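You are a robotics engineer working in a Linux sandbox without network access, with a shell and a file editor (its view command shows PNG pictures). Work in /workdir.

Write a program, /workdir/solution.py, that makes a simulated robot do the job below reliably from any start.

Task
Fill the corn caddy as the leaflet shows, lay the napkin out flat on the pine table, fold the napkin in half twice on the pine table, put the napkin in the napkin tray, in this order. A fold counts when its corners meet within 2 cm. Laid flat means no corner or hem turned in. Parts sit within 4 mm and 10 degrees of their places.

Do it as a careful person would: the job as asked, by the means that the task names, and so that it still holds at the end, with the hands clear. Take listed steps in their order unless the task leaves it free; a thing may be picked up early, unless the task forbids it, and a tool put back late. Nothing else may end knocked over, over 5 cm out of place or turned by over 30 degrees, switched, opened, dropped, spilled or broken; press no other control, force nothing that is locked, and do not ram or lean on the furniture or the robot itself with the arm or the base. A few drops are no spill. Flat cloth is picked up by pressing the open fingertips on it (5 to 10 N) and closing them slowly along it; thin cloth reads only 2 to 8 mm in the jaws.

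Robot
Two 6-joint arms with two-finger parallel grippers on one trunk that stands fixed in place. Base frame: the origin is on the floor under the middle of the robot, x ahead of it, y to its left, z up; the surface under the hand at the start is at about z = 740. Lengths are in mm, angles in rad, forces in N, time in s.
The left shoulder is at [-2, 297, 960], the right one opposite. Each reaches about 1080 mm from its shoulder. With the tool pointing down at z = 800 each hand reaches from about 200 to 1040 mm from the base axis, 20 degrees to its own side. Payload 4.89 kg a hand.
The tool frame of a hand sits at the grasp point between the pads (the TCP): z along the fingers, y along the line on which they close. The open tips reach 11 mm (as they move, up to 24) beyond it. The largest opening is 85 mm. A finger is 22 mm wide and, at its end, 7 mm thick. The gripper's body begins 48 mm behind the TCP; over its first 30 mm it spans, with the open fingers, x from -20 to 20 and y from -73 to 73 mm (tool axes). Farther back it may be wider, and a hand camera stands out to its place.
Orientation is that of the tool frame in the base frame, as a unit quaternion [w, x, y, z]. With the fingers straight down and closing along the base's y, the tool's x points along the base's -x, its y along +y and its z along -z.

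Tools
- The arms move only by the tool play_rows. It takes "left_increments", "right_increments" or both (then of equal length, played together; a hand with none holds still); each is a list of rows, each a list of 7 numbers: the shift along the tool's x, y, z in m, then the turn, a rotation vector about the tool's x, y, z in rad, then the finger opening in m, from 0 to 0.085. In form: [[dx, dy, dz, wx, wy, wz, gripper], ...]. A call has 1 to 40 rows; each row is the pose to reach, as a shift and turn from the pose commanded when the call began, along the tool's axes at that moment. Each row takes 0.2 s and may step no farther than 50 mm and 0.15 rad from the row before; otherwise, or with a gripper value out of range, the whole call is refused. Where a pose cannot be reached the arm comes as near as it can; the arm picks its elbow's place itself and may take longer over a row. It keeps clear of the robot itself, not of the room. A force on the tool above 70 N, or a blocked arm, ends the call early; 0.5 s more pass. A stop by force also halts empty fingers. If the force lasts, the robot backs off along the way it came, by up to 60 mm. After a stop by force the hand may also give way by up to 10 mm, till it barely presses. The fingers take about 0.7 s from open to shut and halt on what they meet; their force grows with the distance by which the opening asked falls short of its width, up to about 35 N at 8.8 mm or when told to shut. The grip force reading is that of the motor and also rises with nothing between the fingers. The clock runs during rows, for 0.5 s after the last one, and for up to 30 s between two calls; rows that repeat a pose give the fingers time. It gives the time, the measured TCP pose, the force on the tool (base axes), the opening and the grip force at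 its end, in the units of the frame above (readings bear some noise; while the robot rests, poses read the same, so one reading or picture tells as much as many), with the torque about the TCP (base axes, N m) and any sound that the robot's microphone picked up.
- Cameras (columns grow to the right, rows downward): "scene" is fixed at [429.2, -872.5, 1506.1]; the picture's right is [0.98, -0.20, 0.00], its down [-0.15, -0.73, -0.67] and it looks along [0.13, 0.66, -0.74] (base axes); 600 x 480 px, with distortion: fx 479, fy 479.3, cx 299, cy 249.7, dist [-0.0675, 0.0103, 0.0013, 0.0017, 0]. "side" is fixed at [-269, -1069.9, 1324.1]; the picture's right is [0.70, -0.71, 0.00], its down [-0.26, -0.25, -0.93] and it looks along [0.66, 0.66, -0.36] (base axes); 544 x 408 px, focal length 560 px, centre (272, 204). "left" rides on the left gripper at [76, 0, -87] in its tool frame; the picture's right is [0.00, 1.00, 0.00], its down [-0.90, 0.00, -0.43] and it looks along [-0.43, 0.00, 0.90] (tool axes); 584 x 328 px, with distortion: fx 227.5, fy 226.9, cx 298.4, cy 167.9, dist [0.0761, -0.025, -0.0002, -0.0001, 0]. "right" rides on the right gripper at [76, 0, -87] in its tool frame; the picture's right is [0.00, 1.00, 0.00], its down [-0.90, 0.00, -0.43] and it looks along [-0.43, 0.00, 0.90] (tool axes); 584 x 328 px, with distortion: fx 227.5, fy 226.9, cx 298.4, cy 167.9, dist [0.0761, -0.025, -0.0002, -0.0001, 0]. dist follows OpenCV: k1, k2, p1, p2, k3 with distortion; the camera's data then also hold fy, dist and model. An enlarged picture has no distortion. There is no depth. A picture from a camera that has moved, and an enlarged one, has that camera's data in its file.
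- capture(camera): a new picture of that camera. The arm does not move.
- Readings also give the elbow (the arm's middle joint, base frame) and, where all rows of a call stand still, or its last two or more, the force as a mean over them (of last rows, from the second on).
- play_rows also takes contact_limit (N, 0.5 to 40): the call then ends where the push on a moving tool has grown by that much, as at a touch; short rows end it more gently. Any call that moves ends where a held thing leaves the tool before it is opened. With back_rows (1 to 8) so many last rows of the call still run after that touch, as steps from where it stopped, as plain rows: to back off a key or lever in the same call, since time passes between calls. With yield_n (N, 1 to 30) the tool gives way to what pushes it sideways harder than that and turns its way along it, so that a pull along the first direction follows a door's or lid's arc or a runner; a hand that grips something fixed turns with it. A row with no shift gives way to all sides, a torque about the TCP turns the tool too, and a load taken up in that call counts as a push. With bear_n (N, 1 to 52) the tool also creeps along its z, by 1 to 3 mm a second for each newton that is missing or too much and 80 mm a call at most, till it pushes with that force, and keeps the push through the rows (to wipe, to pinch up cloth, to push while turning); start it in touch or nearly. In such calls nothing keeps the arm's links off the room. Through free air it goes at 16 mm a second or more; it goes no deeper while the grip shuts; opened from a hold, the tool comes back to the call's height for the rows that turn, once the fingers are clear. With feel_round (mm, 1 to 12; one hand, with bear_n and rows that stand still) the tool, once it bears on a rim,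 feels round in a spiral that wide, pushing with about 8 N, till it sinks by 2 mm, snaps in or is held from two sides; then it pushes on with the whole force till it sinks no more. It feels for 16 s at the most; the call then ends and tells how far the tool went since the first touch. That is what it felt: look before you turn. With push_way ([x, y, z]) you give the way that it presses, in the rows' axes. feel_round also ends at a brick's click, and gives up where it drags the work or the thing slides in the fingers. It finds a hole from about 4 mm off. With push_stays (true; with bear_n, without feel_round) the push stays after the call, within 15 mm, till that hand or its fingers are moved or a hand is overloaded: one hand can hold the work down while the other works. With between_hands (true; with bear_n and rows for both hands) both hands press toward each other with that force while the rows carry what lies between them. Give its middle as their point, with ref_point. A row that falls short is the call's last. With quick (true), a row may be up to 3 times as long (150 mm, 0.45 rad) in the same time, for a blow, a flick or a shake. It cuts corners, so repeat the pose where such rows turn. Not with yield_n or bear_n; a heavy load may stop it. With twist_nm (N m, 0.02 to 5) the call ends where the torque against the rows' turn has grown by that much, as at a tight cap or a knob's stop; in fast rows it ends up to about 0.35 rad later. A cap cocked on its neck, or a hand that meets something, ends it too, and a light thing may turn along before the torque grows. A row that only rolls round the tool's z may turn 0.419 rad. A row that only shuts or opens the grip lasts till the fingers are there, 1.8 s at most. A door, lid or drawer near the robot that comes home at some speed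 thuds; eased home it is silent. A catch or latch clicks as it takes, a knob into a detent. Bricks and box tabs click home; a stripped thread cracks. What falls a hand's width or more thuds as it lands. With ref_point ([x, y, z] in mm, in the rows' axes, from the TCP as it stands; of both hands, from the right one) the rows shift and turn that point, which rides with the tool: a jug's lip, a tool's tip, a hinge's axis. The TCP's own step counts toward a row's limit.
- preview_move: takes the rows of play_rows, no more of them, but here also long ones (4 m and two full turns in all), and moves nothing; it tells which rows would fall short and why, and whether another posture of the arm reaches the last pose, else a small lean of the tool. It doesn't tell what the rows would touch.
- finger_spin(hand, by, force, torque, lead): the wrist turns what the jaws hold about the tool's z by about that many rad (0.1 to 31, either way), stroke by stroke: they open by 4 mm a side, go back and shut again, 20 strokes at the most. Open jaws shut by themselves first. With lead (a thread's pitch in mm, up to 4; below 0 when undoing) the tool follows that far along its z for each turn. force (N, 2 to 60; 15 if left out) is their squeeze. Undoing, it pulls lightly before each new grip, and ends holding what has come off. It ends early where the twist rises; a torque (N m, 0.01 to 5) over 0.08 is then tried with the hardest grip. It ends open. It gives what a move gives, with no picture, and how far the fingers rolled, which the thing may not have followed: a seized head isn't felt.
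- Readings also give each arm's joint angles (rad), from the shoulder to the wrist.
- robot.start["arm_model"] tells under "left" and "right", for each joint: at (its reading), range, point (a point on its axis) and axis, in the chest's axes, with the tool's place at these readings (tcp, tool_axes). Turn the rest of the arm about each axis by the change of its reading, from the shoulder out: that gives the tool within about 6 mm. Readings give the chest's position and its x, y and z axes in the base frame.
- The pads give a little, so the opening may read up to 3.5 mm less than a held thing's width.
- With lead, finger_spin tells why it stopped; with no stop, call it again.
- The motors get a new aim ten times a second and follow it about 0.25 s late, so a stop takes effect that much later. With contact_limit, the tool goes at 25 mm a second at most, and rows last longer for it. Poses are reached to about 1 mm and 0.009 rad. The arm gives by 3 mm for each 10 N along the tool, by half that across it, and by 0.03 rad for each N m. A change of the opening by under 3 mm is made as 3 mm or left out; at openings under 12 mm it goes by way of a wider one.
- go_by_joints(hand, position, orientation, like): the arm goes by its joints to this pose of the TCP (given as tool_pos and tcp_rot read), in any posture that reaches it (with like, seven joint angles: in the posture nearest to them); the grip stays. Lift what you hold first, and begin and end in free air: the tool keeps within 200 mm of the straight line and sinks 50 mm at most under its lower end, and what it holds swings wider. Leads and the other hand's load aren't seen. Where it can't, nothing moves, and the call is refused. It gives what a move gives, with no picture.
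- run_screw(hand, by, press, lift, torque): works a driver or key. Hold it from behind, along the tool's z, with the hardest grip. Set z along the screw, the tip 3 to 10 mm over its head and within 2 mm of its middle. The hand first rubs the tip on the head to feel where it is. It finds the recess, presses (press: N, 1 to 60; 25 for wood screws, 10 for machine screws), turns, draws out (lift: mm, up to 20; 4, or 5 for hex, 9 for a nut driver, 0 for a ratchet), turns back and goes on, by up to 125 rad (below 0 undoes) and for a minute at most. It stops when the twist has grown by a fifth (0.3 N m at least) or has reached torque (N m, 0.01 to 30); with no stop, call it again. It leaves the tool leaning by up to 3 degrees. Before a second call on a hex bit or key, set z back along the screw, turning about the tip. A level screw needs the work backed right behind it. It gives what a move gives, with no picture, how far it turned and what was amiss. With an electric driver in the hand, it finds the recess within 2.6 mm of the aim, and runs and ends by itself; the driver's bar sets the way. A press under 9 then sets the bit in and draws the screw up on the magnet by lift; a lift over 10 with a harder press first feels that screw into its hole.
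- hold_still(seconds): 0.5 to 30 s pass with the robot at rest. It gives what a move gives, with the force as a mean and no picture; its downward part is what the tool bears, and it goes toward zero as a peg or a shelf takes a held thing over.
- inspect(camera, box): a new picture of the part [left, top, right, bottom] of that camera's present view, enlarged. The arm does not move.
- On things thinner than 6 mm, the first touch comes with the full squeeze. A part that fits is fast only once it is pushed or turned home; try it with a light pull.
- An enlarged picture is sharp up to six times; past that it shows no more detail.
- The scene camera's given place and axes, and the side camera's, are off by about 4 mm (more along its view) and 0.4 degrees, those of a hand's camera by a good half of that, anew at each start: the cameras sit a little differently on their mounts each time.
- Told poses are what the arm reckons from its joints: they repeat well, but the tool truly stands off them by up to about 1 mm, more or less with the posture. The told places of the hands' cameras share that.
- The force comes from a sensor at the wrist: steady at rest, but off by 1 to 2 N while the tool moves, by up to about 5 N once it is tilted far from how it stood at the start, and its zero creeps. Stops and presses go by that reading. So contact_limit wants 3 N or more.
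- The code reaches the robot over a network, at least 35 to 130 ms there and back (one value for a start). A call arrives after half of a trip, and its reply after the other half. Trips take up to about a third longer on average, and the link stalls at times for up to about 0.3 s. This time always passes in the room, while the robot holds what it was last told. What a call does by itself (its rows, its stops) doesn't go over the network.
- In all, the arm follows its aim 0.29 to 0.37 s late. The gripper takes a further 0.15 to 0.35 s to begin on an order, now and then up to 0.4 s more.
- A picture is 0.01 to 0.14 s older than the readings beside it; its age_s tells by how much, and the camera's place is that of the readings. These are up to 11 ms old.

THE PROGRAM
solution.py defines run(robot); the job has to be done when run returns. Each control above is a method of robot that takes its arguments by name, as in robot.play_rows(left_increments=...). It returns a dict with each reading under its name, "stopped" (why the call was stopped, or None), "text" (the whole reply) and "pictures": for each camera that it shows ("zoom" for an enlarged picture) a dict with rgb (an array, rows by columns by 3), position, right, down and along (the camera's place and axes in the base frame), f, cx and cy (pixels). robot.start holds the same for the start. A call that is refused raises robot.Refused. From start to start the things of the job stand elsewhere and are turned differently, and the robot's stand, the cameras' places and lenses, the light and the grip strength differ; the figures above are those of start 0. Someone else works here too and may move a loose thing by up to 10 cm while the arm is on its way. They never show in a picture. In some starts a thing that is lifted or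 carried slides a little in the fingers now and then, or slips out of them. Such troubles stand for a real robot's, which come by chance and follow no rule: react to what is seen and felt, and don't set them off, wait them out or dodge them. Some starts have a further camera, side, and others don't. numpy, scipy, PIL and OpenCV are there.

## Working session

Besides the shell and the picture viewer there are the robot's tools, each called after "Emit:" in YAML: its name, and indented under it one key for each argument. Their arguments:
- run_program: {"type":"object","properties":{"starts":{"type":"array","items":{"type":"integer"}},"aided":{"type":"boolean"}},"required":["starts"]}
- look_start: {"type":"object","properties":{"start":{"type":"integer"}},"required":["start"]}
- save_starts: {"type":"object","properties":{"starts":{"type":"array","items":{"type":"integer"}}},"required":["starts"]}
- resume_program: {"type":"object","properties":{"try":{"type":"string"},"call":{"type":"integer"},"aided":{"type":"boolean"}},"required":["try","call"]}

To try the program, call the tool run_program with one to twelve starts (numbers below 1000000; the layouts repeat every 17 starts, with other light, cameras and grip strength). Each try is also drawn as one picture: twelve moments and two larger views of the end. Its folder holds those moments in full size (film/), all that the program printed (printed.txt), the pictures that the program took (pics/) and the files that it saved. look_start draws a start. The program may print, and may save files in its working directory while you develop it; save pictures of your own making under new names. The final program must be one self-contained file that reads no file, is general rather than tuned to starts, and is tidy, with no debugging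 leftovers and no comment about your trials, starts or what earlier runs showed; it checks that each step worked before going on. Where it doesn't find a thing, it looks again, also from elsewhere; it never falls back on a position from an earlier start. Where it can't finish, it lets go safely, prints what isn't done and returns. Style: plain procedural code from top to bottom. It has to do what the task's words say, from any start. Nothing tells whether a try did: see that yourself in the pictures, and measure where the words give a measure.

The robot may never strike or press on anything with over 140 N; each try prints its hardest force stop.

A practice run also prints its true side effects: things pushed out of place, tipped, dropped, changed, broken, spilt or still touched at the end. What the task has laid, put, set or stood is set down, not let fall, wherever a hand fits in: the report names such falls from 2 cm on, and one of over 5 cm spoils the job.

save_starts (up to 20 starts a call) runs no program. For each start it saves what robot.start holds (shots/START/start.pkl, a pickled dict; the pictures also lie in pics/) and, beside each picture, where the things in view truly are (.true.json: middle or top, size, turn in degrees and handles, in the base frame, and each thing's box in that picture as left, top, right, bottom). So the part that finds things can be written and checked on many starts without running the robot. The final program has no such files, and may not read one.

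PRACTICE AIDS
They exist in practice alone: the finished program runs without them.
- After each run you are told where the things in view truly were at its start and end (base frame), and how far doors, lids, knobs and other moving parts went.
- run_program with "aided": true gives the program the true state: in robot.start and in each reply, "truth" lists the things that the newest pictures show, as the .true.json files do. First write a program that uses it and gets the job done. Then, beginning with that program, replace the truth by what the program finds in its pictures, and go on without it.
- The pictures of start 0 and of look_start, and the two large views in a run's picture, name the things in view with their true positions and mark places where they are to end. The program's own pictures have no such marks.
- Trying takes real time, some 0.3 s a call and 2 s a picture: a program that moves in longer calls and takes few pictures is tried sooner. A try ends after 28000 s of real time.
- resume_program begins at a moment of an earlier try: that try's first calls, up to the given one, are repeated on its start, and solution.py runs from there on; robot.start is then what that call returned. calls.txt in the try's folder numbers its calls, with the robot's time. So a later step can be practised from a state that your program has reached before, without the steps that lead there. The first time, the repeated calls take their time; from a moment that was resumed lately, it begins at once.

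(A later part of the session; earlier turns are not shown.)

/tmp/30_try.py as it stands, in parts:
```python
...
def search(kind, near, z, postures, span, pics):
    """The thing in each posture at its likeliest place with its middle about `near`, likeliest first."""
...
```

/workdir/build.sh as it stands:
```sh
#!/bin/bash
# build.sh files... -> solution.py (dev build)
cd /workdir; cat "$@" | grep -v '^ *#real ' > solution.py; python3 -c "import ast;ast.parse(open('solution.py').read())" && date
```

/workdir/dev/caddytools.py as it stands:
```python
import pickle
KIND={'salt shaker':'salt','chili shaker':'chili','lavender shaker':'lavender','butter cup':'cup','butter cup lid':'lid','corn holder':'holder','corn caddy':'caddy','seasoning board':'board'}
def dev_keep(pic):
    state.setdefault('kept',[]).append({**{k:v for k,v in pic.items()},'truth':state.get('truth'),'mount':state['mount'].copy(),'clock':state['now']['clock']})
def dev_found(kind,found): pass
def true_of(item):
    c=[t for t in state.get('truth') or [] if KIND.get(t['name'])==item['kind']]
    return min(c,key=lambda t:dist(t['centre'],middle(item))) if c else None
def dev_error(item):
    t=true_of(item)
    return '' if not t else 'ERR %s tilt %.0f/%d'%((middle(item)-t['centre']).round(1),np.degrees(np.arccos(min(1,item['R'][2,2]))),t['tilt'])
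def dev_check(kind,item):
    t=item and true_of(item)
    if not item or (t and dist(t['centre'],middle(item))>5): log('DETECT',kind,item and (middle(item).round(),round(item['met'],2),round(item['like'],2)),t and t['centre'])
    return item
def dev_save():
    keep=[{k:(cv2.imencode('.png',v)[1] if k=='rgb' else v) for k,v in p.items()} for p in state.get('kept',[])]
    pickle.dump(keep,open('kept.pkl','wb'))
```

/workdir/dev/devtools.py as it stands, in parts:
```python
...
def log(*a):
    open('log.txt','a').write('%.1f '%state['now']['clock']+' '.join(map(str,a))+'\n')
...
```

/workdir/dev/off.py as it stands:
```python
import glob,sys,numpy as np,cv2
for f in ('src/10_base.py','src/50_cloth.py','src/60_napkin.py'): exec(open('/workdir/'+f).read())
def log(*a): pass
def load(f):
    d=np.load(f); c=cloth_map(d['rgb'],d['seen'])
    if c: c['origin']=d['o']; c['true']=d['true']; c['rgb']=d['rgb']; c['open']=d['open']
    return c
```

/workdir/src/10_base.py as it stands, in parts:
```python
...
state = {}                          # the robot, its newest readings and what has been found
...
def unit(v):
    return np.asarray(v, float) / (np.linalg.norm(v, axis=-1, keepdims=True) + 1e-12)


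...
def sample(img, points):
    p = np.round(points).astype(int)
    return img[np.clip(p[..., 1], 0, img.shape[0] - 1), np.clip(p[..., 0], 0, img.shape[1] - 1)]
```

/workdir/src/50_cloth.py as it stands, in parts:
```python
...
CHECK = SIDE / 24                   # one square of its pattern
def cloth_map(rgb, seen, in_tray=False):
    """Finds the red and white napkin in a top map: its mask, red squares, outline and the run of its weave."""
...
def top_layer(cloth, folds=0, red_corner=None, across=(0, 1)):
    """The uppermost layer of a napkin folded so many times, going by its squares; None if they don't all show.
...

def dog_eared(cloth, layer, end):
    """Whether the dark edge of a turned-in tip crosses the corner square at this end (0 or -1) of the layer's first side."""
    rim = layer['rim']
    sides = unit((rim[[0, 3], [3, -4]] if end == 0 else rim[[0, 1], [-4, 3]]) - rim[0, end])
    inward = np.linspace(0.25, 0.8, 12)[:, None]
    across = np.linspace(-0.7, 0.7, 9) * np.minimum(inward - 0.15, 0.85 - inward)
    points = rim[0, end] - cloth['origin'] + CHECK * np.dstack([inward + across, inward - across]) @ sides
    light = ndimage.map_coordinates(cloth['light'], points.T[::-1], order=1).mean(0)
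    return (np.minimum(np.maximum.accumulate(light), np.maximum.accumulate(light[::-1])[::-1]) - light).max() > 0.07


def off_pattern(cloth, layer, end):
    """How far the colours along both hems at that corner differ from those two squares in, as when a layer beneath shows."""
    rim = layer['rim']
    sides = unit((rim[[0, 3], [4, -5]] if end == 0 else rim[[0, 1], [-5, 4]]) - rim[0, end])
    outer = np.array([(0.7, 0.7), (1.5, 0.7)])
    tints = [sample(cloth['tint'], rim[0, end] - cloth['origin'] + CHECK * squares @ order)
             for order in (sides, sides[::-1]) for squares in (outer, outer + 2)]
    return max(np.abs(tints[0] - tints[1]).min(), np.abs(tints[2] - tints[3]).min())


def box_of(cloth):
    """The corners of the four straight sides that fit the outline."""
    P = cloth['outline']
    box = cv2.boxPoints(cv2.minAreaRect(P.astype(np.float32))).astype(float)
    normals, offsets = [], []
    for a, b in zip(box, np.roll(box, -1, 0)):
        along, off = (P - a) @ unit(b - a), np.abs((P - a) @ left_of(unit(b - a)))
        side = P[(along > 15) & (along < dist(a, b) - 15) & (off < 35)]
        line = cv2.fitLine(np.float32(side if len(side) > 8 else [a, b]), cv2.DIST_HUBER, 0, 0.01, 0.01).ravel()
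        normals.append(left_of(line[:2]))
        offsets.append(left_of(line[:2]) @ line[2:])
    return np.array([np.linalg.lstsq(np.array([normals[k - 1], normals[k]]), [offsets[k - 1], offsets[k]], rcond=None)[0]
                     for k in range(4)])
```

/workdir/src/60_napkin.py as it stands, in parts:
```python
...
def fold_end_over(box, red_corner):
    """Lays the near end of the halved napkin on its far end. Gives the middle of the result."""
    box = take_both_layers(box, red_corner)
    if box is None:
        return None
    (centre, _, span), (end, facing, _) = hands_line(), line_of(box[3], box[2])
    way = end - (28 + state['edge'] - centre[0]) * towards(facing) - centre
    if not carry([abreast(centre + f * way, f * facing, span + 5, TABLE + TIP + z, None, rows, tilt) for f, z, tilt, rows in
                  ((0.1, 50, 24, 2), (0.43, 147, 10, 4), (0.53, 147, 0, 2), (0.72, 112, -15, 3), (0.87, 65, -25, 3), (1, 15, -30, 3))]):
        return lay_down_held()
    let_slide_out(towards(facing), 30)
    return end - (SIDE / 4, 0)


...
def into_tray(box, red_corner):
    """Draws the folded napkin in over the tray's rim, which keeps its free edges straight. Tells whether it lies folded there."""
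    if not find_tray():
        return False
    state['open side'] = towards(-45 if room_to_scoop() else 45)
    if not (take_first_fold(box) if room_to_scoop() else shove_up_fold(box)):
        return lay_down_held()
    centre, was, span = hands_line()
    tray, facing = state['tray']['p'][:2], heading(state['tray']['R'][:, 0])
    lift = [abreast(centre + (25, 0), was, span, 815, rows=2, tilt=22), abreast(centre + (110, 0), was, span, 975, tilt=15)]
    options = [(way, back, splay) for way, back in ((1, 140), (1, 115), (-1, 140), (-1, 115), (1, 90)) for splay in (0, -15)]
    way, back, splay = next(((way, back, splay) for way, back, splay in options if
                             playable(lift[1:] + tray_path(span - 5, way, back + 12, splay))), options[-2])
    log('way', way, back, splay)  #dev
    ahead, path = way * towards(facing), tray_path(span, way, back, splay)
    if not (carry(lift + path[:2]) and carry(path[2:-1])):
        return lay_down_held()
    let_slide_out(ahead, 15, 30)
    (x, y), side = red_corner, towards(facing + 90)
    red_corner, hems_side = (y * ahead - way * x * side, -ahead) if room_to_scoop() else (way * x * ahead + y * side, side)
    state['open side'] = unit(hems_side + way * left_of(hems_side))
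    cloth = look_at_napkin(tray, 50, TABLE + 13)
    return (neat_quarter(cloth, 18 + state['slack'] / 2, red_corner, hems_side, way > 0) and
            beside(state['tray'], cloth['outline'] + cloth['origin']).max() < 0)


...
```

View /workdir/v/m.png

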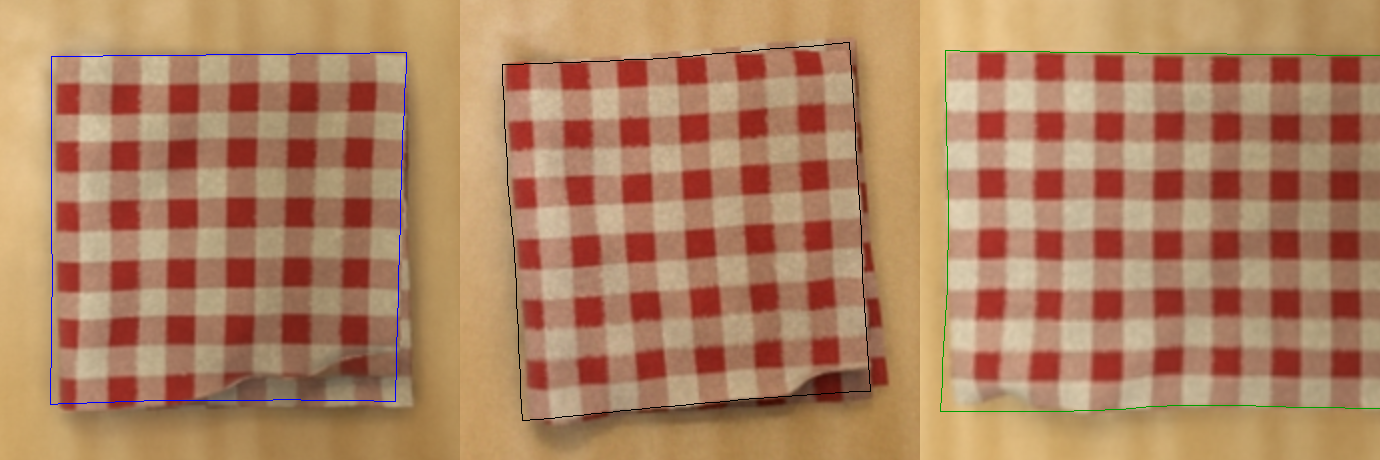

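```bash
cd /workdir && python3 - <<'E'
p='src/50_cloth.py'; s=open(p).read()
a=s.index('def off_pattern'); b=s.index('def box_of')
s=s[:a]+'''def off_pattern(cloth, layer, end):
    """How far the colours along that end of the first side differ from those two squares in, as when the layer beneath shows."""
    rim = layer['rim']
    sides = unit((rim[[0, 3], [7, -5]] if end == 0 else rim[[0, 1], [-8, 4]]) - rim[0, end])
    outer, inner = [sample(cloth['tint'], rim[0, end] - cloth['origin'] + CHECK * np.c_[np.arange(0.6, 3), [depth] * 3] @ sides)
                    for depth in (0.6, 2.5)]
    return np.abs(outer - inner).mean()


'''+s[b:]
open(p,'w').write(s)
E
./build.sh src/*.py dev/devtools.py dev/caddytools.py dev/n2.py; python3 /tmp/t2.py | awk 'NR<=14 || /low/'
```

```text
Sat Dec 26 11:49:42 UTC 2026
0.33 059_start6/map21.npz Q33 [[3,7,1],[-7,-21,16],[2,8,7],[2,6,2]] False 7
0.26 053_start41/map18.npz Q31 [[4,-8,7],[15,14,8],[-11,-2,9],[-7,-3,7]] False 13
0.25 059_start13/map17.npz Q30 [[8,2,1],[-1,9,3],[-7,-12,23],[-1,1,1]] True 8
0.23 059_start16/map20.npz Q14 [[1,0,5],[1,0,4],[5,-1,1],[-8,0,5]] False 10
0.08 057_start14/map18.npz Q19 [[10,0,1],[3,-4,11],[-4,2,3],[-8,2,8]] False 7
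0.07 057_start14/map30.npz Q21 [[-2,1,11],[2,5,13],[7,2,1],[-8,-7,12]] False 15
0.04 059_start13/map07.npz Q13 [[3,0,1],[-8,0,7],[3,1,7],[1,-1,2]] False 7
0.04 057_start3/map11.npz Q10 [[-2,0,15],[0,-1,14],[4,-1,7],[0,1,7]] False 5
0.04 057_start12/map30.npz Q15 [[-2,-3,12],[0,-2,7],[-2,0,7],[4,5,20]] False 8
0.04 057_start12/map09.npz Q13 [[0,0,7],[-4,3,2],[-2,2,3],[6,-5,3]] False 6
0.04 057_start10/map10.npz Q19 [[6,-1,3],[-10,0,12],[-2,0,5],[6,1,5]] False 11
0.04 053_start43/map07.npz Q13 [[5,2,1],[-3,1,11],[-4,-4,7],[1,0,2]] False 8
0.04 053_start38/map14.npz Q7 [[2,1,4],[-4,1,1],[-2,1,2],[2,-3,2]] False 6
0.03 059_start3/map10.npz Q15 [[8,-2,1],[5,-2,2],[-6,2,2],[-7,0,3]] False 7
low 0.01 059_start3/map27.npz Q22 [[-2,1,11],[4,0,10],[6,0,1],[-7,-2,19]] False 10
low 0.01 059_start12/map28.npz Q23 [[-11,2,3],[-4,-1,20],[9,-1,1],[6,-1,5]] False 14
low 0.01 059_start11/map26.npz Q26 [[-4,-5,17],[-6,-4,17],[-6,-1,7],[14,9,7]] False 10
low 0.01 053_start41/map17.npz Q30 [[6,-1,10],[-18,-10,4],[7,6,1],[4,4,8]] True 11
low 0.01 053_start39/map19.npz Q26 [[0,4,5],[4,2,5],[10,-6,8],[-14,0,11]] False 8
low 0.01 053_start38/map07.npz Q24 [[0,1,1],[-8,8,2],[11,-6,1],[-4,-3,8]] False 14
low 0.0 059_start11/map09.npz Q21 [[-4,1,7],[-6,-4,7],[14,6,7],[-4,-4,8]] False 8
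```

```bash
cd /workdir && python3 - <<'E'
p='src/50_cloth.py'; s=open(p).read()
a=s.index('def dog_eared'); b=s.index('def box_of')
s=s[:a]+'''def dog_eared(cloth, layer, end):
    """Whether the layer's corner at this end (0 or -1) of its first side is turned in.

    Then a dark edge crosses the corner square, or the layer beneath shows along the hem with its other colours.
    """
    rim, corner = layer['rim'], layer['rim'][0, end] - cloth['origin']
    sides = CHECK * unit((rim[[0, 3], [3, -4]] if end == 0 else rim[[0, 1], [-4, 3]]) - rim[0, end])
    inward = np.linspace(0.25, 0.8, 12)[:, None]
    across = np.linspace(-0.7, 0.7, 9) * np.minimum(inward - 0.15, 0.85 - inward)
    light = ndimage.map_coordinates(cloth['light'], (corner + np.dstack([inward + across, inward - across]) @ sides).T[::-1], order=1).mean(0)
    dip = np.minimum(np.maximum.accumulate(light), np.maximum.accumulate(light[::-1])[::-1]) - light
    outer, inner = [sample(cloth['tint'], corner + np.c_[np.arange(0.6, 3), [depth] * 3] @ sides) for depth in (0.6, 2.5)]
    state['ear'] = dip.max(), np.abs(outer - inner).mean()  #dev
    return dip.max() > 0.07 or np.abs(outer - inner).mean() > 0.16


'''+s[b:]
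open(p,'w').write(s)
p='src/60_napkin.py'; s=open(p).read()
s=s.replace("way = end - (28 + state['edge']","way = end - (24 + state['edge']")
open(p,'w').write(s)
E
./build.sh src/*.py dev/devtools.py dev/caddytools.py dev/n2.py; cat > /tmp/t4.py <<'E'
import sys,glob,re,numpy as np
sys.path.insert(0,'/workdir'); import solution as S
from multiprocessing import Pool
def one(a):
    f,q=a; d=np.load(f); c=S.cloth_map(d['rgb'],d['seen'])
    if not c: return
    c['origin']=d['o']; out=[]
    for rc in ((1,1),(1,-1),(-1,1),(-1,-1)):
        L=S.top_layer(c,1,np.array(rc))
        if L: out.append((np.abs(L['excess']).mean()+L['beyond']/4,rc,L))
    if not out: return
    _,rc,L=min(out,key=lambda x:x[0]); v=[]
    for e in (0,-1): S.dog_eared(c,L,e); v.append(S.state['ear'])
    return round(float(max(x[1] for x in v)),2),f[5:],q,round(float(max(x[0] for x in v)),2),round(float(L['beyond']))
jobs=[]
for run in ('057','059'):
  for d in sorted(glob.glob(f'runs/{run}_start*')):
    last=''
    for l in open(d+'/log.txt'):
        if 'FOLD1' in l: last='F'
        m=re.search(r'VIEW (\d+)=.*(H \S+)',l)
        if m and last: jobs.append((d+'/map%02d.npz'%int(m.group(1)),m.group(2)))
        if 'VIEW' in l: last=''
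with Pool(2) as p: R=[r for r in p.map(one,jobs) if r]
for r in sorted(R)[::-1][:9]: print(*r)
print(len(R))
E
python3 /tmp/t4.py; grep -vE "zero|pinch|lifted|stopped" runs/059_start11/log.txt | grep -A9 FOLD2 | cut -c1-140; grep -h "way\|RESULT None" runs/04[4]_start11/log.txt runs/053_start45/log.txt | cut -c1-100
```

```text
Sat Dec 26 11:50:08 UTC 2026
0.2 057_start14/map28.npz H [[-9,2,17],[7,-15,2]] 0.02 12
0.19 059_start13/map15.npz H [[-10,-3,-1],[6,30,0]] 0.04 8
0.12 059_start3/map25.npz H [[-2,0,10],[2,-1,-4]] 0.01 3
0.11 057_start12/map26.npz H [[-6,-1,-7],[12,1,4]] 0.0 6
0.08 059_start7/map11.npz H [[-4,0,1],[3,1,0]] 0.02 4
0.06 057_start0/map21.npz H [[-14,-2,8],[0,1,-1]] 0.03 4
0.04 059_start3/map20.npz H [[10,13,0],[-14,6,-17]] 0.0 11
0.04 059_start14/map09.npz H [[-6,-3,0],[3,0,2]] 0.02 3
0.04 059_start12/map14.npz H [[-2,0,1],[2,0,-1]] 0.02 4
40
178.2 FOLD2
206.2 VIEW 8=0.25   Q9 [[1,0,3],[3,0,8],[-3,3,7],[-2,-2,1]] real 948
206.2 ears False -5.6
206.2 gap [ 4.  2.  2.  3.  4. 11.]
206.2 TRAY
209.4 tray [348. 337.] met 0.56 [-1.4  1.8] lane [433.  -5.] width 413
215.2 way 1 140 0
227.4 VIEW 9=0.26   Q21 [[-4,1,7],[-6,-4,7],[14,6,7],[-4,-4,8]] real 1100
227.4 ears False -1.4
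227.4 gap [ 4.  3.  8.  4.  8. 18.]
--
596.1 FOLD2
622.2 VIEW 25=0.25   Q14 [[-8,1,1],[1,-1,1],[5,0,6],[3,1,6]] real 2842
622.2 ears False -4.2
622.2 gap [4. 0. 2. 2. 5. 8.]
622.2 TRAY
627.2 way 1 115 0
639.4 VIEW 26=0.25   Q26 [[-4,-5,17],[-6,-4,17],[-6,-1,7],[14,9,7]] real 2963
639.4 ears False -1.4
639.4 gap [ 4.  3. 11.  3. 10. 20.]
641.3 VIEW 27 none
217.1 RESULT None
592.8 way 1 115 0
606.3 RESULT None
```

```bash
cd /workdir && for f in runs/05[379]_start*/log.txt; do awk -v f=$f '/^[0-9.]+ way/{w=1} w&&/VIEW/{q=$0; sub(/.*Q/,"Q",q); sub(/ .*/,"",q)} w&&/ gap /{g=$0; sub(/.*gap /,"",g); print substr(f,6,11),q,g; w=0}' $f; done | awk '{n=$NF; gsub(/[^0-9]/,"",n); print n, $0}' | sort -rn | head -14
```

```text
20 059_start11 Q26 [ 4.  3. 11.  3. 10. 20.]
20 053_start35 Q18 [11. -1.  3. 13. 13. 20.]
19 057_start12 Q18 [14. -5.  3.  9. 14. 19.]
18 059_start11 Q21 [ 4.  3.  8.  4.  8. 18.]
17 059_start7/ Q16 [ 6.  1.  2.  9. 10. 17.]
17 053_start41 Q31 [  6. -38.   1.  14.  13.  17.]
16 059_start6/ Q9 [ 6.  2.  5.  5.  6. 16.]
16 053_start38 Q8 [ 5.  2.  4.  5.  5. 16.]
14 059_start2/ Q12 [ 6.  2.  3.  3.  5. 14.]
14 059_start12 Q9 [ 5.  2.  3.  5.  5. 14.]
14 057_start7/ Q11 [ 9. -5.  4.  6. 10. 14.]
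14 057_start3/ Q10 [ 4.  2.  4.  4.  5. 14.]
14 057_start16 Q8 [ 5.  2.  4.  3.  5. 14.]
13 057_start12 Q15 [ 8. -4.  6.  3.  8. 13.]
```

```bash
cd /workdir && sed -i "s/neat_quarter(cloth, 18 + state/neat_quarter(cloth, 17.5 + state/" src/60_napkin.py && awk '$1>528 && $1<570' runs/059_start10/log.txt | cut -c1-220; awk 'NR>1' runs/059_start10/calls.txt | grep -E " 5[345][0-9]\.[0-9]" | cut -c1-200 | head -14; grep -h -B2 -A2 "at 70 N" runs/057_start*/log.txt | cut -c1-170
```

```text
530.4 VIEW 18=0.78    real 2555
530.4 PASS (array([1., 0.]), True, False)
538.1 pinch 0 [[298,60,766],[305,-263,765]] [1.9, 0.0]
545.1 stopped play_rows stopped in row 7 (right hand): the force on the tool passed its limit at 70 N (the readings are from after the stop); the commanded pose is now the measured one
546.7 pinch 1 [[300,59,766],[306,-260,766]] [1.9, 0.0]
557.6 pinch 2 [[299,60,769],[310,-256,765]] [1.9, 0.0]
565.5 stopped play_rows stopped in row 9 (right hand): the force on the tool passed its limit at 70 N (the readings are from after the stop); the commanded pose is now the measured one
567.2 pinch 3 [[300,59,769],[312,-252,765]] [1.9, 0.0]
567.2 LOST [[300,59,769],[312,-252,765]] [1.9, 0.0]
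229 530.4 s play_rows
230 530.5 s inspect
231 532.9 s play_rows
232 538.1 s play_rows
233 541.0 s play_rows
234 545.1 s play_rows
235 546.7 s play_rows
236 549.5 s play_rows
237 557.6 s play_rows
108.3 PASS (array([1. , 0.1]), True, False)
121.5 pinch 0 [[335,70,765],[361,-245,765]] [2.4, 0.0]
129.8 stopped play_rows stopped in row 10 (right hand): the force on the tool passed its limit at 70 N (the readings are from after the stop); the commanded pose is now t
131.2 pinch 1 [[336,69,767],[364,-240,765]] [2.4, 1.6]
133.6 LOST [[286,62,1100],[285,-242,1100]] [2.4, 0.0]
```

```bash
cd /workdir && ls runs/059_start10/film | head -20; python3 - <<'E'
import numpy as np,cv2
d=np.load('runs/059_start10/map18.npz'); o=d['o']; im=d['rgb'].copy()
for p in ([298,60],[305,-263]): cv2.circle(im,tuple(map(int,np.array(p)-o)),5,(0,0,255),2)
d=np.load('runs/059_start10/map19.npz')
cv2.imwrite('v/m.png',np.hstack([im,d['rgb']])[...,::-1])
E
grep -h "pinch [0-3]" runs/05[79]_start*/log.txt | python3 -c "
import sys,re,collections,numpy as np
c=collections.defaultdict(lambda:[0,0])
for l in sys.stdin:
    t=l.split(); k=int(t[2]); P=eval(t[3]); w=eval(t[4]+t[5])
    if k==0:
        for h in (0,1):
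            key=(h,int(P[h][0]//50*50)); c[key][0]+=1; c[key][1]+=w[h]<1.1
for k in sorted(c): print(k,c[k])
"
```

```text
00_0s.png
01_27s.png
02_57s.png
03_88s.png
04_112s.png
05_154s.png
06_206s.png
07_265s.png
08_329s.png
09_429s.png
10_530s.png
11_639s.png
(0, 250) [3, 0]
(0, 300) [18, 1]
(0, 350) [24, 5]
(0, 400) [41, 1]
(0, 450) [17, 0]
(0, 500) [21, 2]
(0, 550) [24, 2]
(0, 600) [35, 3]
(0, 650) [27, 1]
(0, 700) [25, 0]
(0, 750) [9, 0]
(1, 250) [2, 0]
(1, 300) [10, 1]
(1, 350) [25, 8]
(1, 400) [14, 0]
(1, 450) [13, 0]
(1, 500) [29, 2]
(1, 550) [31, 2]
(1, 600) [35, 1]
(1, 650) [26, 1]
(1, 700) [43, 3]
(1, 750) [15, 1]
(1, 800) [1, 0]
```

View /workdir/v/m.png

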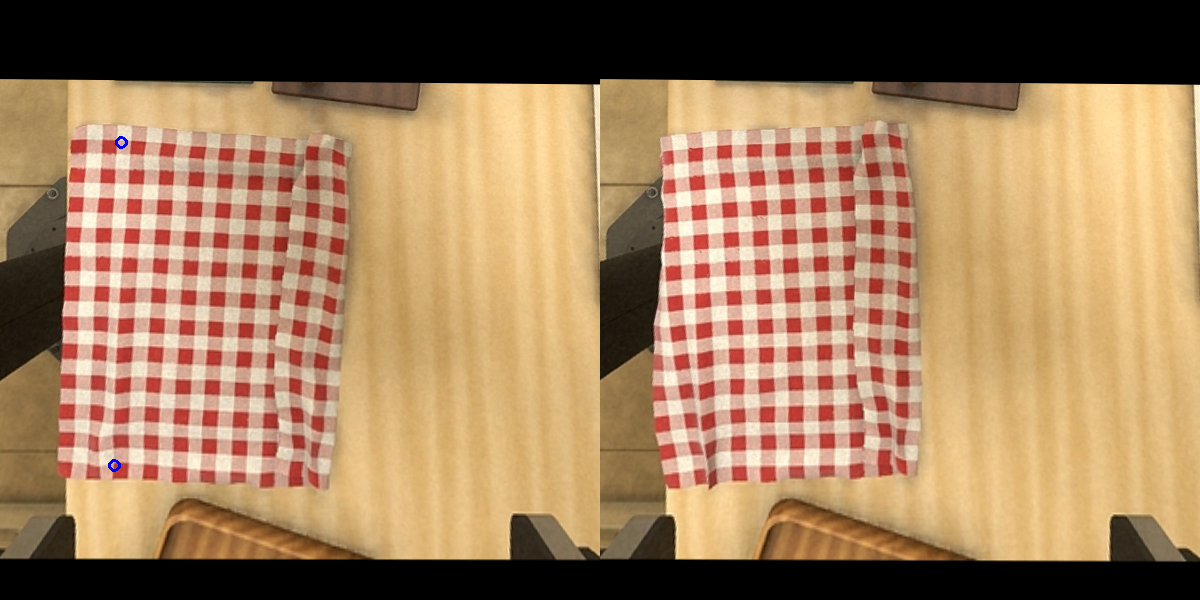

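```bash
cd /workdir; cp src/60_napkin.py dev/nap_v8.py; cat src/40_caddy.py
```

```text
# ---------------------------------------------------------------- filling the caddy

# For each part: its width, the height on it that the fingertips reach down to when it stands, and where it is held lying.
HOLDS = {'salt': (34, 40, 45), 'chili': (34, 40, 45), 'lavender': (34, 40, 45), 'cup': (50, 19, 30), 'lid': (15, 13.5, 19),
         'holder': (17.7, 34, 42)}


def turn_onto(a, b):
    return Rotation.align_vectors([b], [a])[0].as_matrix()


def grips(item):
    """The ways to take a part, as (drawback, what can be done with it then, TCP, tool axes, its width in the jaws)."""
    across, tips, hold = HOLDS[item['kind']]
    axis, tip = item['R'][:, 2], reach_of_tips(across)
    if axis[2] > 0.75:
        seats = [seat_of(k)['p'] for k in range(len(SEATS)) if SEATS[k][0] == item['kind']]
        lean = 0 if all(reachable(p + (tips + tip - 10) * UP, down(0)) for p in seats) else -20
        for yaw in range(-120, 121, 15):
            R = turn_onto(UP, axis) @ down(yaw, lean)
            for higher in (0, 9) if across > 20 else (0,):
                yield abs(yaw) / 200 + higher / 6, 'seat', placed(item, (0, 0, tips + higher - lean / 5)) - tip * R[:, 2], R, across
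        return
    way, rise = heading(axis), np.degrees(np.arcsin(axis[2]))
    R = down(way, rise - 45)
    if abs(way) <= 110 and rise > -12:
        for depth in (14, 10, 7, 5):
            yield (7 - min(depth, 7), 'erect', placed(item, (0, 0, hold)) - R @ (-11, 0, tip) - depth * UP, R, across)
    length = 2 * SHAPES[item['kind']]['middle'][2]
    for depth in (11, 6.5, 3, -4):
        for turn in (0, 180, 15, -15, 195, 165):
            R = down(wrap(way + turn))
            for along in (-6, 3, -14):
                for aside in (0, 3, -3):
                    yield (4 + max(6.5 - depth, 0) + abs(wrap(turn, 180)) / 10 + abs(along + 6) / 15 + abs(aside) / 3, 'move',
                           placed(item, (0, 0, hold + along)) + (tip - depth) * UP + aside * R[:, 1], R, across)
        for turn in (90, -90):
            R = down(wrap(way + turn))
            for aside in (0, 4, -4, 7, -7):
                yield (7 + 2 * max(6.5 - depth, 0) + abs(aside) / 4, 'move',
                       middle(item) + (reach_of_tips(length) - depth) * UP + aside * R[:, 0], R, length)


def best_grip(item):
    ground = relief(item['p'], item)
    best = None
    for drawback, purpose, p, R, across in sorted(grips(item), key=lambda grip: grip[0]):
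        if best and drawback >= best['cost']:
            break
        for spare in (14, 8):
            failed = sum(dist(p, q) < 5 and abs(R[:, 1] @ Q[:, 1]) > 0.98 for q, Q in state['failed'])
            cost = drawback + (14 - spare) / 6 + crowding(ground, p, R, across + spare) + 3 * failed
            if (best is None or cost < best['cost']) and reachable(p, R):
                best = {'cost': cost, 'purpose': purpose, 'p': p, 'R': R, 'width': across, 'opening': across + spare}
    return best


def note(old, new):
    state['loose'] = [item for item in state['loose'] if item is not old] + ([new] if new else [])
    return new


def examine(item, yaw):
    """Takes two close looks at a part, the last along `yaw`, and gives its exact pose, or None if it is not there."""
    pics, others = [], known_things(item)
    for view in (yaw - 75 * np.sign(yaw + 0.1), yaw):
        aim_at(middle(item), view, 105, 240)
        pics.append(photo(surround([item], 14)))
    found = rated(fit(item, pics, LOOSE, (6, 3, 1.5), others), pics, others)
    if found['met'] < 0.55 or not believable(found, others):
        for other in others:
            account_for(other, pics)
        found = find_part(item['kind'], pics, middle(item), 36, others, [found])
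    met = found and min(fit(found, [pic], FLAT, (1.5,), others)['met'] for pic in pics)
    log('examine', item['kind'], found and 'met %.2f %.2f mark %.2f sunk %.2f moved %.1f ' % (found['met'], met, found['mark'], found['sunk'], dist(middle(found), middle(item))) + dev_error(found))  #dev
    return note(item, found if found and met > 0.33 and dist(middle(found), middle(item)) < 25 else None)


def sits(item, k):
    off = item['p'] - seat_of(k)['p']
    log('sits', k, off.round(1), 'tilt %.1f' % np.degrees(np.arccos(min(item['R'][2, 2], 1))))  #dev
    return dist(off[:2], 0) < 3.2 and abs(off[2]) < 3 and item['R'][2, 2] > np.cos(np.radians(8))


def lower(p, force, step=5):
    """Takes the right hand straight to `p` until it meets something, and tells how far short it stopped."""
    glide([{'right': (p,)}], step=step, contact_limit=force)
    return pose('right')[0][2] - p[2]


def in_world(held):
    p, R = pose('right')
    return thing(held['kind'], p + R @ held['p'], R @ held['R'])


def in_tool(item):
    p, R = pose('right')
    return thing(item['kind'], R.T @ (item['p'] - p), R.T @ item['R'])


def gripping(across):
    return across - 6 < width('right') < across + 5


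def let_go():
    """Opens the right hand a little, draws it back and raises it."""
    p, R = pose('right')
    glide([{'right': (None, None, min(width('right') + 12, 85)), 'rows': 2}, {'right': ()}, {'right': ()},
           {'right': (p - 28 * R[:, 2] + 8 * UP,), 'rows': 2}, {'right': (at_height(p - 28 * R[:, 2], max(CRUISE, p[2] + 36)),)}])


def pick(item, grip):
    """Takes the part and lifts it. Gives its pose in the tool frame, or None."""
    p, R = grip['p'], grip['R']
    hurry(route(p, R, grip['opening']))
    glide([{'right': (at_height(p, min(p[2] + 55, CRUISE)),)}])
    short = lower(p, 5)
    if short > 3.5:
        log('BLOCKED', short)  #dev
        state['failed'].append((p, R))
        glide([{'right': (at_height(p, CRUISE),)}])
        return None
    if short > 0.8:
        glide([{'right': (pose('right')[0] + 0.8 * UP,)}])
    glide([{'right': (None, None, max(grip['width'] - 14, 0)), 'rows': 3}, {'right': ()}])
    held = in_tool(item)
    if grip['width'] == HOLDS[item['kind']][0]:
        held['R'] = turn_onto(held['R'][:, 2], held['R'][:, 2] * (1, 0, 1)) @ held['R']
        held['p'][1] = 0
    log('shut', width('right'), state['now']['right_gripper_force'], 'short %.1f' % short)  #dev
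    lift = [{'right': (pose('right')[0] + 15 * UP,), 'rows': 2}, {'right': (at_height(p, CRUISE),)}]
    if gripping(grip['width']) and glide(lift, carrying=True) and gripping(grip['width']):
        return held
    state['failed'].append((p, R))
    let_go()
    return None


def see_held(held, pic, others=()):
    """Measures where the part sits in the fingers, also after it has slid. Gives None if it cannot be made out."""
    R, play = pic['tool'][1], (3, 0.7, 3, 1, 2.5, 1)
    item = in_world(held)
    found = fit(item, [pic], play, (4, 2, 1.5), others, R)
    if found['met'] < 0.62:
        slid = [nudged(item, np.array([x, 0, z, 0, turn, 0]), pic['tool'][0] + 14 * R[:, 2], R)
                for x in (-8, 0, 8) for z in (-8, 0, 8, 16) for turn in (-0.6, -0.3, 0, 0.3, 0.6)]
        slid = sorted(slid, key=lambda start: -fit(start, [pic], play, (6,), others, R)['met'])[:6]
        found = max([found] + [fit(start, [pic], np.multiply(play, 2), (6, 4, 3, 1.5), others, R) for start in slid], key=lambda f: f['met'])
    if dist(found['p'], item['p']) > 3:
        found = fit(found, [pic], np.multiply(play, 3), (4, 3, 2, 1.5), others, R)
    new = in_tool(found)
    log('held met %.2f' % found['met'], (new['p'] - held['p']).round(1), 'turn %.1f' % np.degrees(np.arcsin(np.cross(held['R'][:, 2], new['R'][:, 2])[1])), dev_error(found))  #dev
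    return new if found['met'] > 0.42 else None


def look_at_held(held, others=()):
    return see_held(held, photo(surround([in_world(held)], 14)), others)


def upright_with(held, yaw):
    """The tool's axes that stand the held part upright."""
    return turn_onto(down(yaw) @ held['R'][:, 2], UP) @ down(yaw)


def free_place(held, grip, old):
    """A clear spot on the table near the caddy to stand or lay the held part on: the TCP, the tool's axes and the part."""
    ground = relief(state['caddy']['p'] + (100, 0, 0), old, 520)
    room = cv2.distanceTransform(np.uint8(ground[0][0] < TABLE + 3), cv2.DIST_L2, 5)
    spots = ground[1] + np.dstack(np.meshgrid(np.arange(100, 940, 20), np.arange(100, 940, 20))).reshape(-1, 2)
    spots = spots[(spots[:, 0] > state['edge'] + 91) & (dist(spots, ARM_AXIS['right']) > 310)]
    lack = np.clip(80 - sample(room, spots - ground[1]), 0, None)
    if grip['purpose'] == 'move':
        turn = heading(down(0) @ held['R'][:, 2])
        options = [down(wrap(way - turn)) for way in (0, 40, -40, 75, -75)]
        options = [turn_onto(R @ held['R'][:, 2], R @ held['R'][:, 2] * (1, 1, 0)) @ R for R in options]
    else:
        options = [upright_with(held, yaw) for yaw in (90, -90, 60, -60, 120, -120)]
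    best = None
    for spot in spots[np.argsort(8 * lack + dist(spots, state['caddy']['p'][:2]))[:60]]:
        for R in options:
            item = resting(held['kind'], R @ held['R'], at_height(spot, TABLE))
            p = item['p'] - R @ held['p']
            cost = crowding(ground, p + 12 * UP, R, grip['opening'] + 10)
            if (best is None or cost < best[0]) and reachable(p - 4 * UP, R):
                best = cost, p, R, item
        if best and best[0] == 0:
            break
    return best[1:]


def put_down(held, grip, old):
    """Stands or lays the held part on a clear spot, and gives where it is then."""
    p, R, item = free_place(held, grip, old)
    if not glide(route(p, R), carrying=True):
        let_go()
        return None
    if grip['purpose'] != 'move':
        held = look_at_held(held) or held
        R = upright_with(held, yaw_of(R))
        item = resting(held['kind'], R @ held['R'], at_height(middle(item), TABLE))
        p = item['p'] - R @ held['p']
    carried = glide([{'right': (p + 24 * UP, R)}], carrying=True)
    if carried:
        lower(p - 4 * UP, 4)
        log('put down short %.1f' % (pose('right')[0][2] - p[2]))  #dev
    let_go()
    return item if carried else None


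def seat_pose(held, k, yaw):
    R = upright_with(held, yaw)
    return seat_of(k)['p'] - R @ held['p'], R


def see_caddy(pic, others):
    caddy = fit(state['caddy'], [pic], (3, 3, 0.5, 0.1, 0.1, 1.5), (5, 2, 1.5), others)
    log('caddy met %.2f' % caddy['met'], (caddy['p'] - state['caddy']['p']).round(1))  #dev
    if caddy['met'] < 0.42:
        return False
    state['caddy'] = thing('caddy', caddy['p'], turned(UP, heading(caddy['R'][:, 0])))
    return True


def seat(held, k, grip, old):
    """Sets the held part into its place on the caddy. Gives where it is then, or None if that is not known."""
    depth = SEATS[k][2] - SEATS[k][1][2]
    for aside in (0, 0, 1.5, -1.5, 3, -3):
        ground = relief(state['caddy']['p'], old)
        wished = 0 if held['R'][2, 2] < -0.85 else np.sign(SEATS[k][1][0]) * 90
        poses = {yaw: seat_pose(held, k, yaw) for yaw in range(-130, 131, 10)}
        yaws = sorted(poses, key=lambda yaw: abs(yaw - wished) / 100 + crowding(ground, *poses[yaw], grip['width'] + 12))
        yaw = next((yaw for yaw in yaws if reachable(poses[yaw][0] - 3 * UP, poses[yaw][1])), yaws[0])
        if not (glide(route(*poses[yaw]), carrying=True) and gripping(grip['width'])):
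            break
        others = known_things(old)[1:]
        pic = photo()
        if not see_caddy(pic, [in_world(held)] + others):
            state['caddy'] = find_base('caddy', [pic], state['caddy']['p'], 200) or state['caddy']
            continue
        held = look_at_held(held) or held
        p, R = seat_pose(held, k, yaw)
        if not glide([{'right': (p + (depth + 12) * UP, R)}, {'right': ()}], carrying=True):
            break
        pic = photo(surround([in_world(held), {**in_world(held), 'p': seat_of(k)['p']}], 20))
        again = see_held(held, pic) or held
        held = again if dist(again['p'], held['p']) > 2.5 else held
        if not see_caddy(pic, [in_world(held)] + others):
            continue
        p, R = seat_pose(held, k, yaw)
        p = p + aside * at_height(towards(yaw), 0)
        if not glide([{'right': (p + (depth + 3) * UP, R)}, {'right': ()}], carrying=True):
            break
        short = lower(p + (depth - 5) * UP, 5, 2) + depth - 5
        if short < depth - 3.5:
            short = lower(p - 1.5 * UP, 7, 4) - 1.5
        log('seat', k, 'yaw', yaw, 'short %.1f' % short, state['now']['right_force'])  #dev
        if not gripping(grip['width']):
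            break
        if short < min(depth - 3.5, 9):
            held = look_at_held(held, known_things(old)) or held
            item = in_world(held)
            off = item['p'] - seat_of(k)['p']
            if dist(off[:2], 0) < 6 and off[2] < 3.5 and item['R'][2, 2] > np.cos(np.radians(12)):
                let_go()
                return seat_of(k)
    if not gripping(grip['width']):
        let_go()
        return None
    return put_down(held, grip, old)


def handle(item, k):
    """Moves a part one step on towards its seat: onto a clear spot, upright, or into the seat. Gives where it is then."""
    grip = best_grip(item)
    log('grip', item['kind'], grip and (grip['purpose'], round(grip['cost'], 1), round(yaw_of(grip['R'])), grip['opening']))  #dev
    held = grip and pick(item, grip)
    if not held:
        return item
    if grip['purpose'] == 'seat' or (grip['purpose'] == 'erect' and item['kind'] == 'holder'):
        return note(item, seat(held, k, grip, item))
    return note(item, put_down(held, grip, item))


def fill_one(seats):
    """Brings the part that is easiest to take into one of these seats, and tells whether it is seen to sit there."""
    item, misses = None, 0
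    for attempt in range(14):
        if item is None:
            choices = [(best_grip(part), k, part) for k in seats for part in state['loose'] if part['kind'] == SEATS[k][0]]
            choices = [(grip['cost'], k, part) for grip, k, part in choices if grip]
            if not choices:
                survey([(0, 0), (0, -170), (0, 170), (-110, 0), (90, 0)][misses % 5])
                misses += 1
                continue
            _, k, item = min(choices, key=lambda choice: choice[0])
        grip = best_grip(item)
        at_seat = dist(item['p'], seat_of(k)['p']) < 5
        item = examine(item, 75 * np.sign(SEATS[k][1][0] + 1) if at_seat or not grip else np.clip(yaw_of(grip['R']), -110, 110))
        if item and sits(item, k):
            note(item, None)
            state['seated'].append(k)
            return True
        item = item and handle(item, k)
        if item is None:
            survey()
    return False


def check_seats():
    """Looks at the caddy from two sides and keeps only those parts on the list that are seen in their seats."""
    pics = []
    for yaw in (90, -90):
        aim_at(state['caddy']['p'], yaw, 150, 300, 5)
        pics.append(photo(surround([state['caddy'], *map(seat_of, state['seated'])], 25)))
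    state['caddy'] = find_base('caddy', pics, state['caddy']['p'], 200) or state['caddy']
    things, seen = known_things(), []
    for k in state['seated']:
        others = [other for other in things if other['kind'] == 'caddy' or dist(other['p'], seat_of(k)['p']) > 1]
        item = rated(fit(seat_of(k), pics, (2, 2, 1, 3, 3, 3), (4, 2), others), pics, others)
        log('check', k, 'met %.2f mark %.2f' % (item['met'], item['mark']))  #dev
        if believable(item, others) and sits(item, k):
            seen.append(k)
    state['seated'] = [k for k in state['seated'] if k in seen or (SEATS[k][0] == 'cup' and k + 1 in seen)]
    return len(state['seated']) == len(SEATS)


def fill_caddy():
    """Fills the caddy's empty seats in the leaflet's order, and tells whether every part has been seen in its place."""
    for attempt in range(3):
        survey()
        for step in ((0, 1, 2), (3,), (4,), (5, 6)):
            while any(k not in state['seated'] for k in step):
                if not fill_one([k for k in step if k not in state['seated']]):
                    return False
        if attempt == 2 or check_seats():
            return True
```

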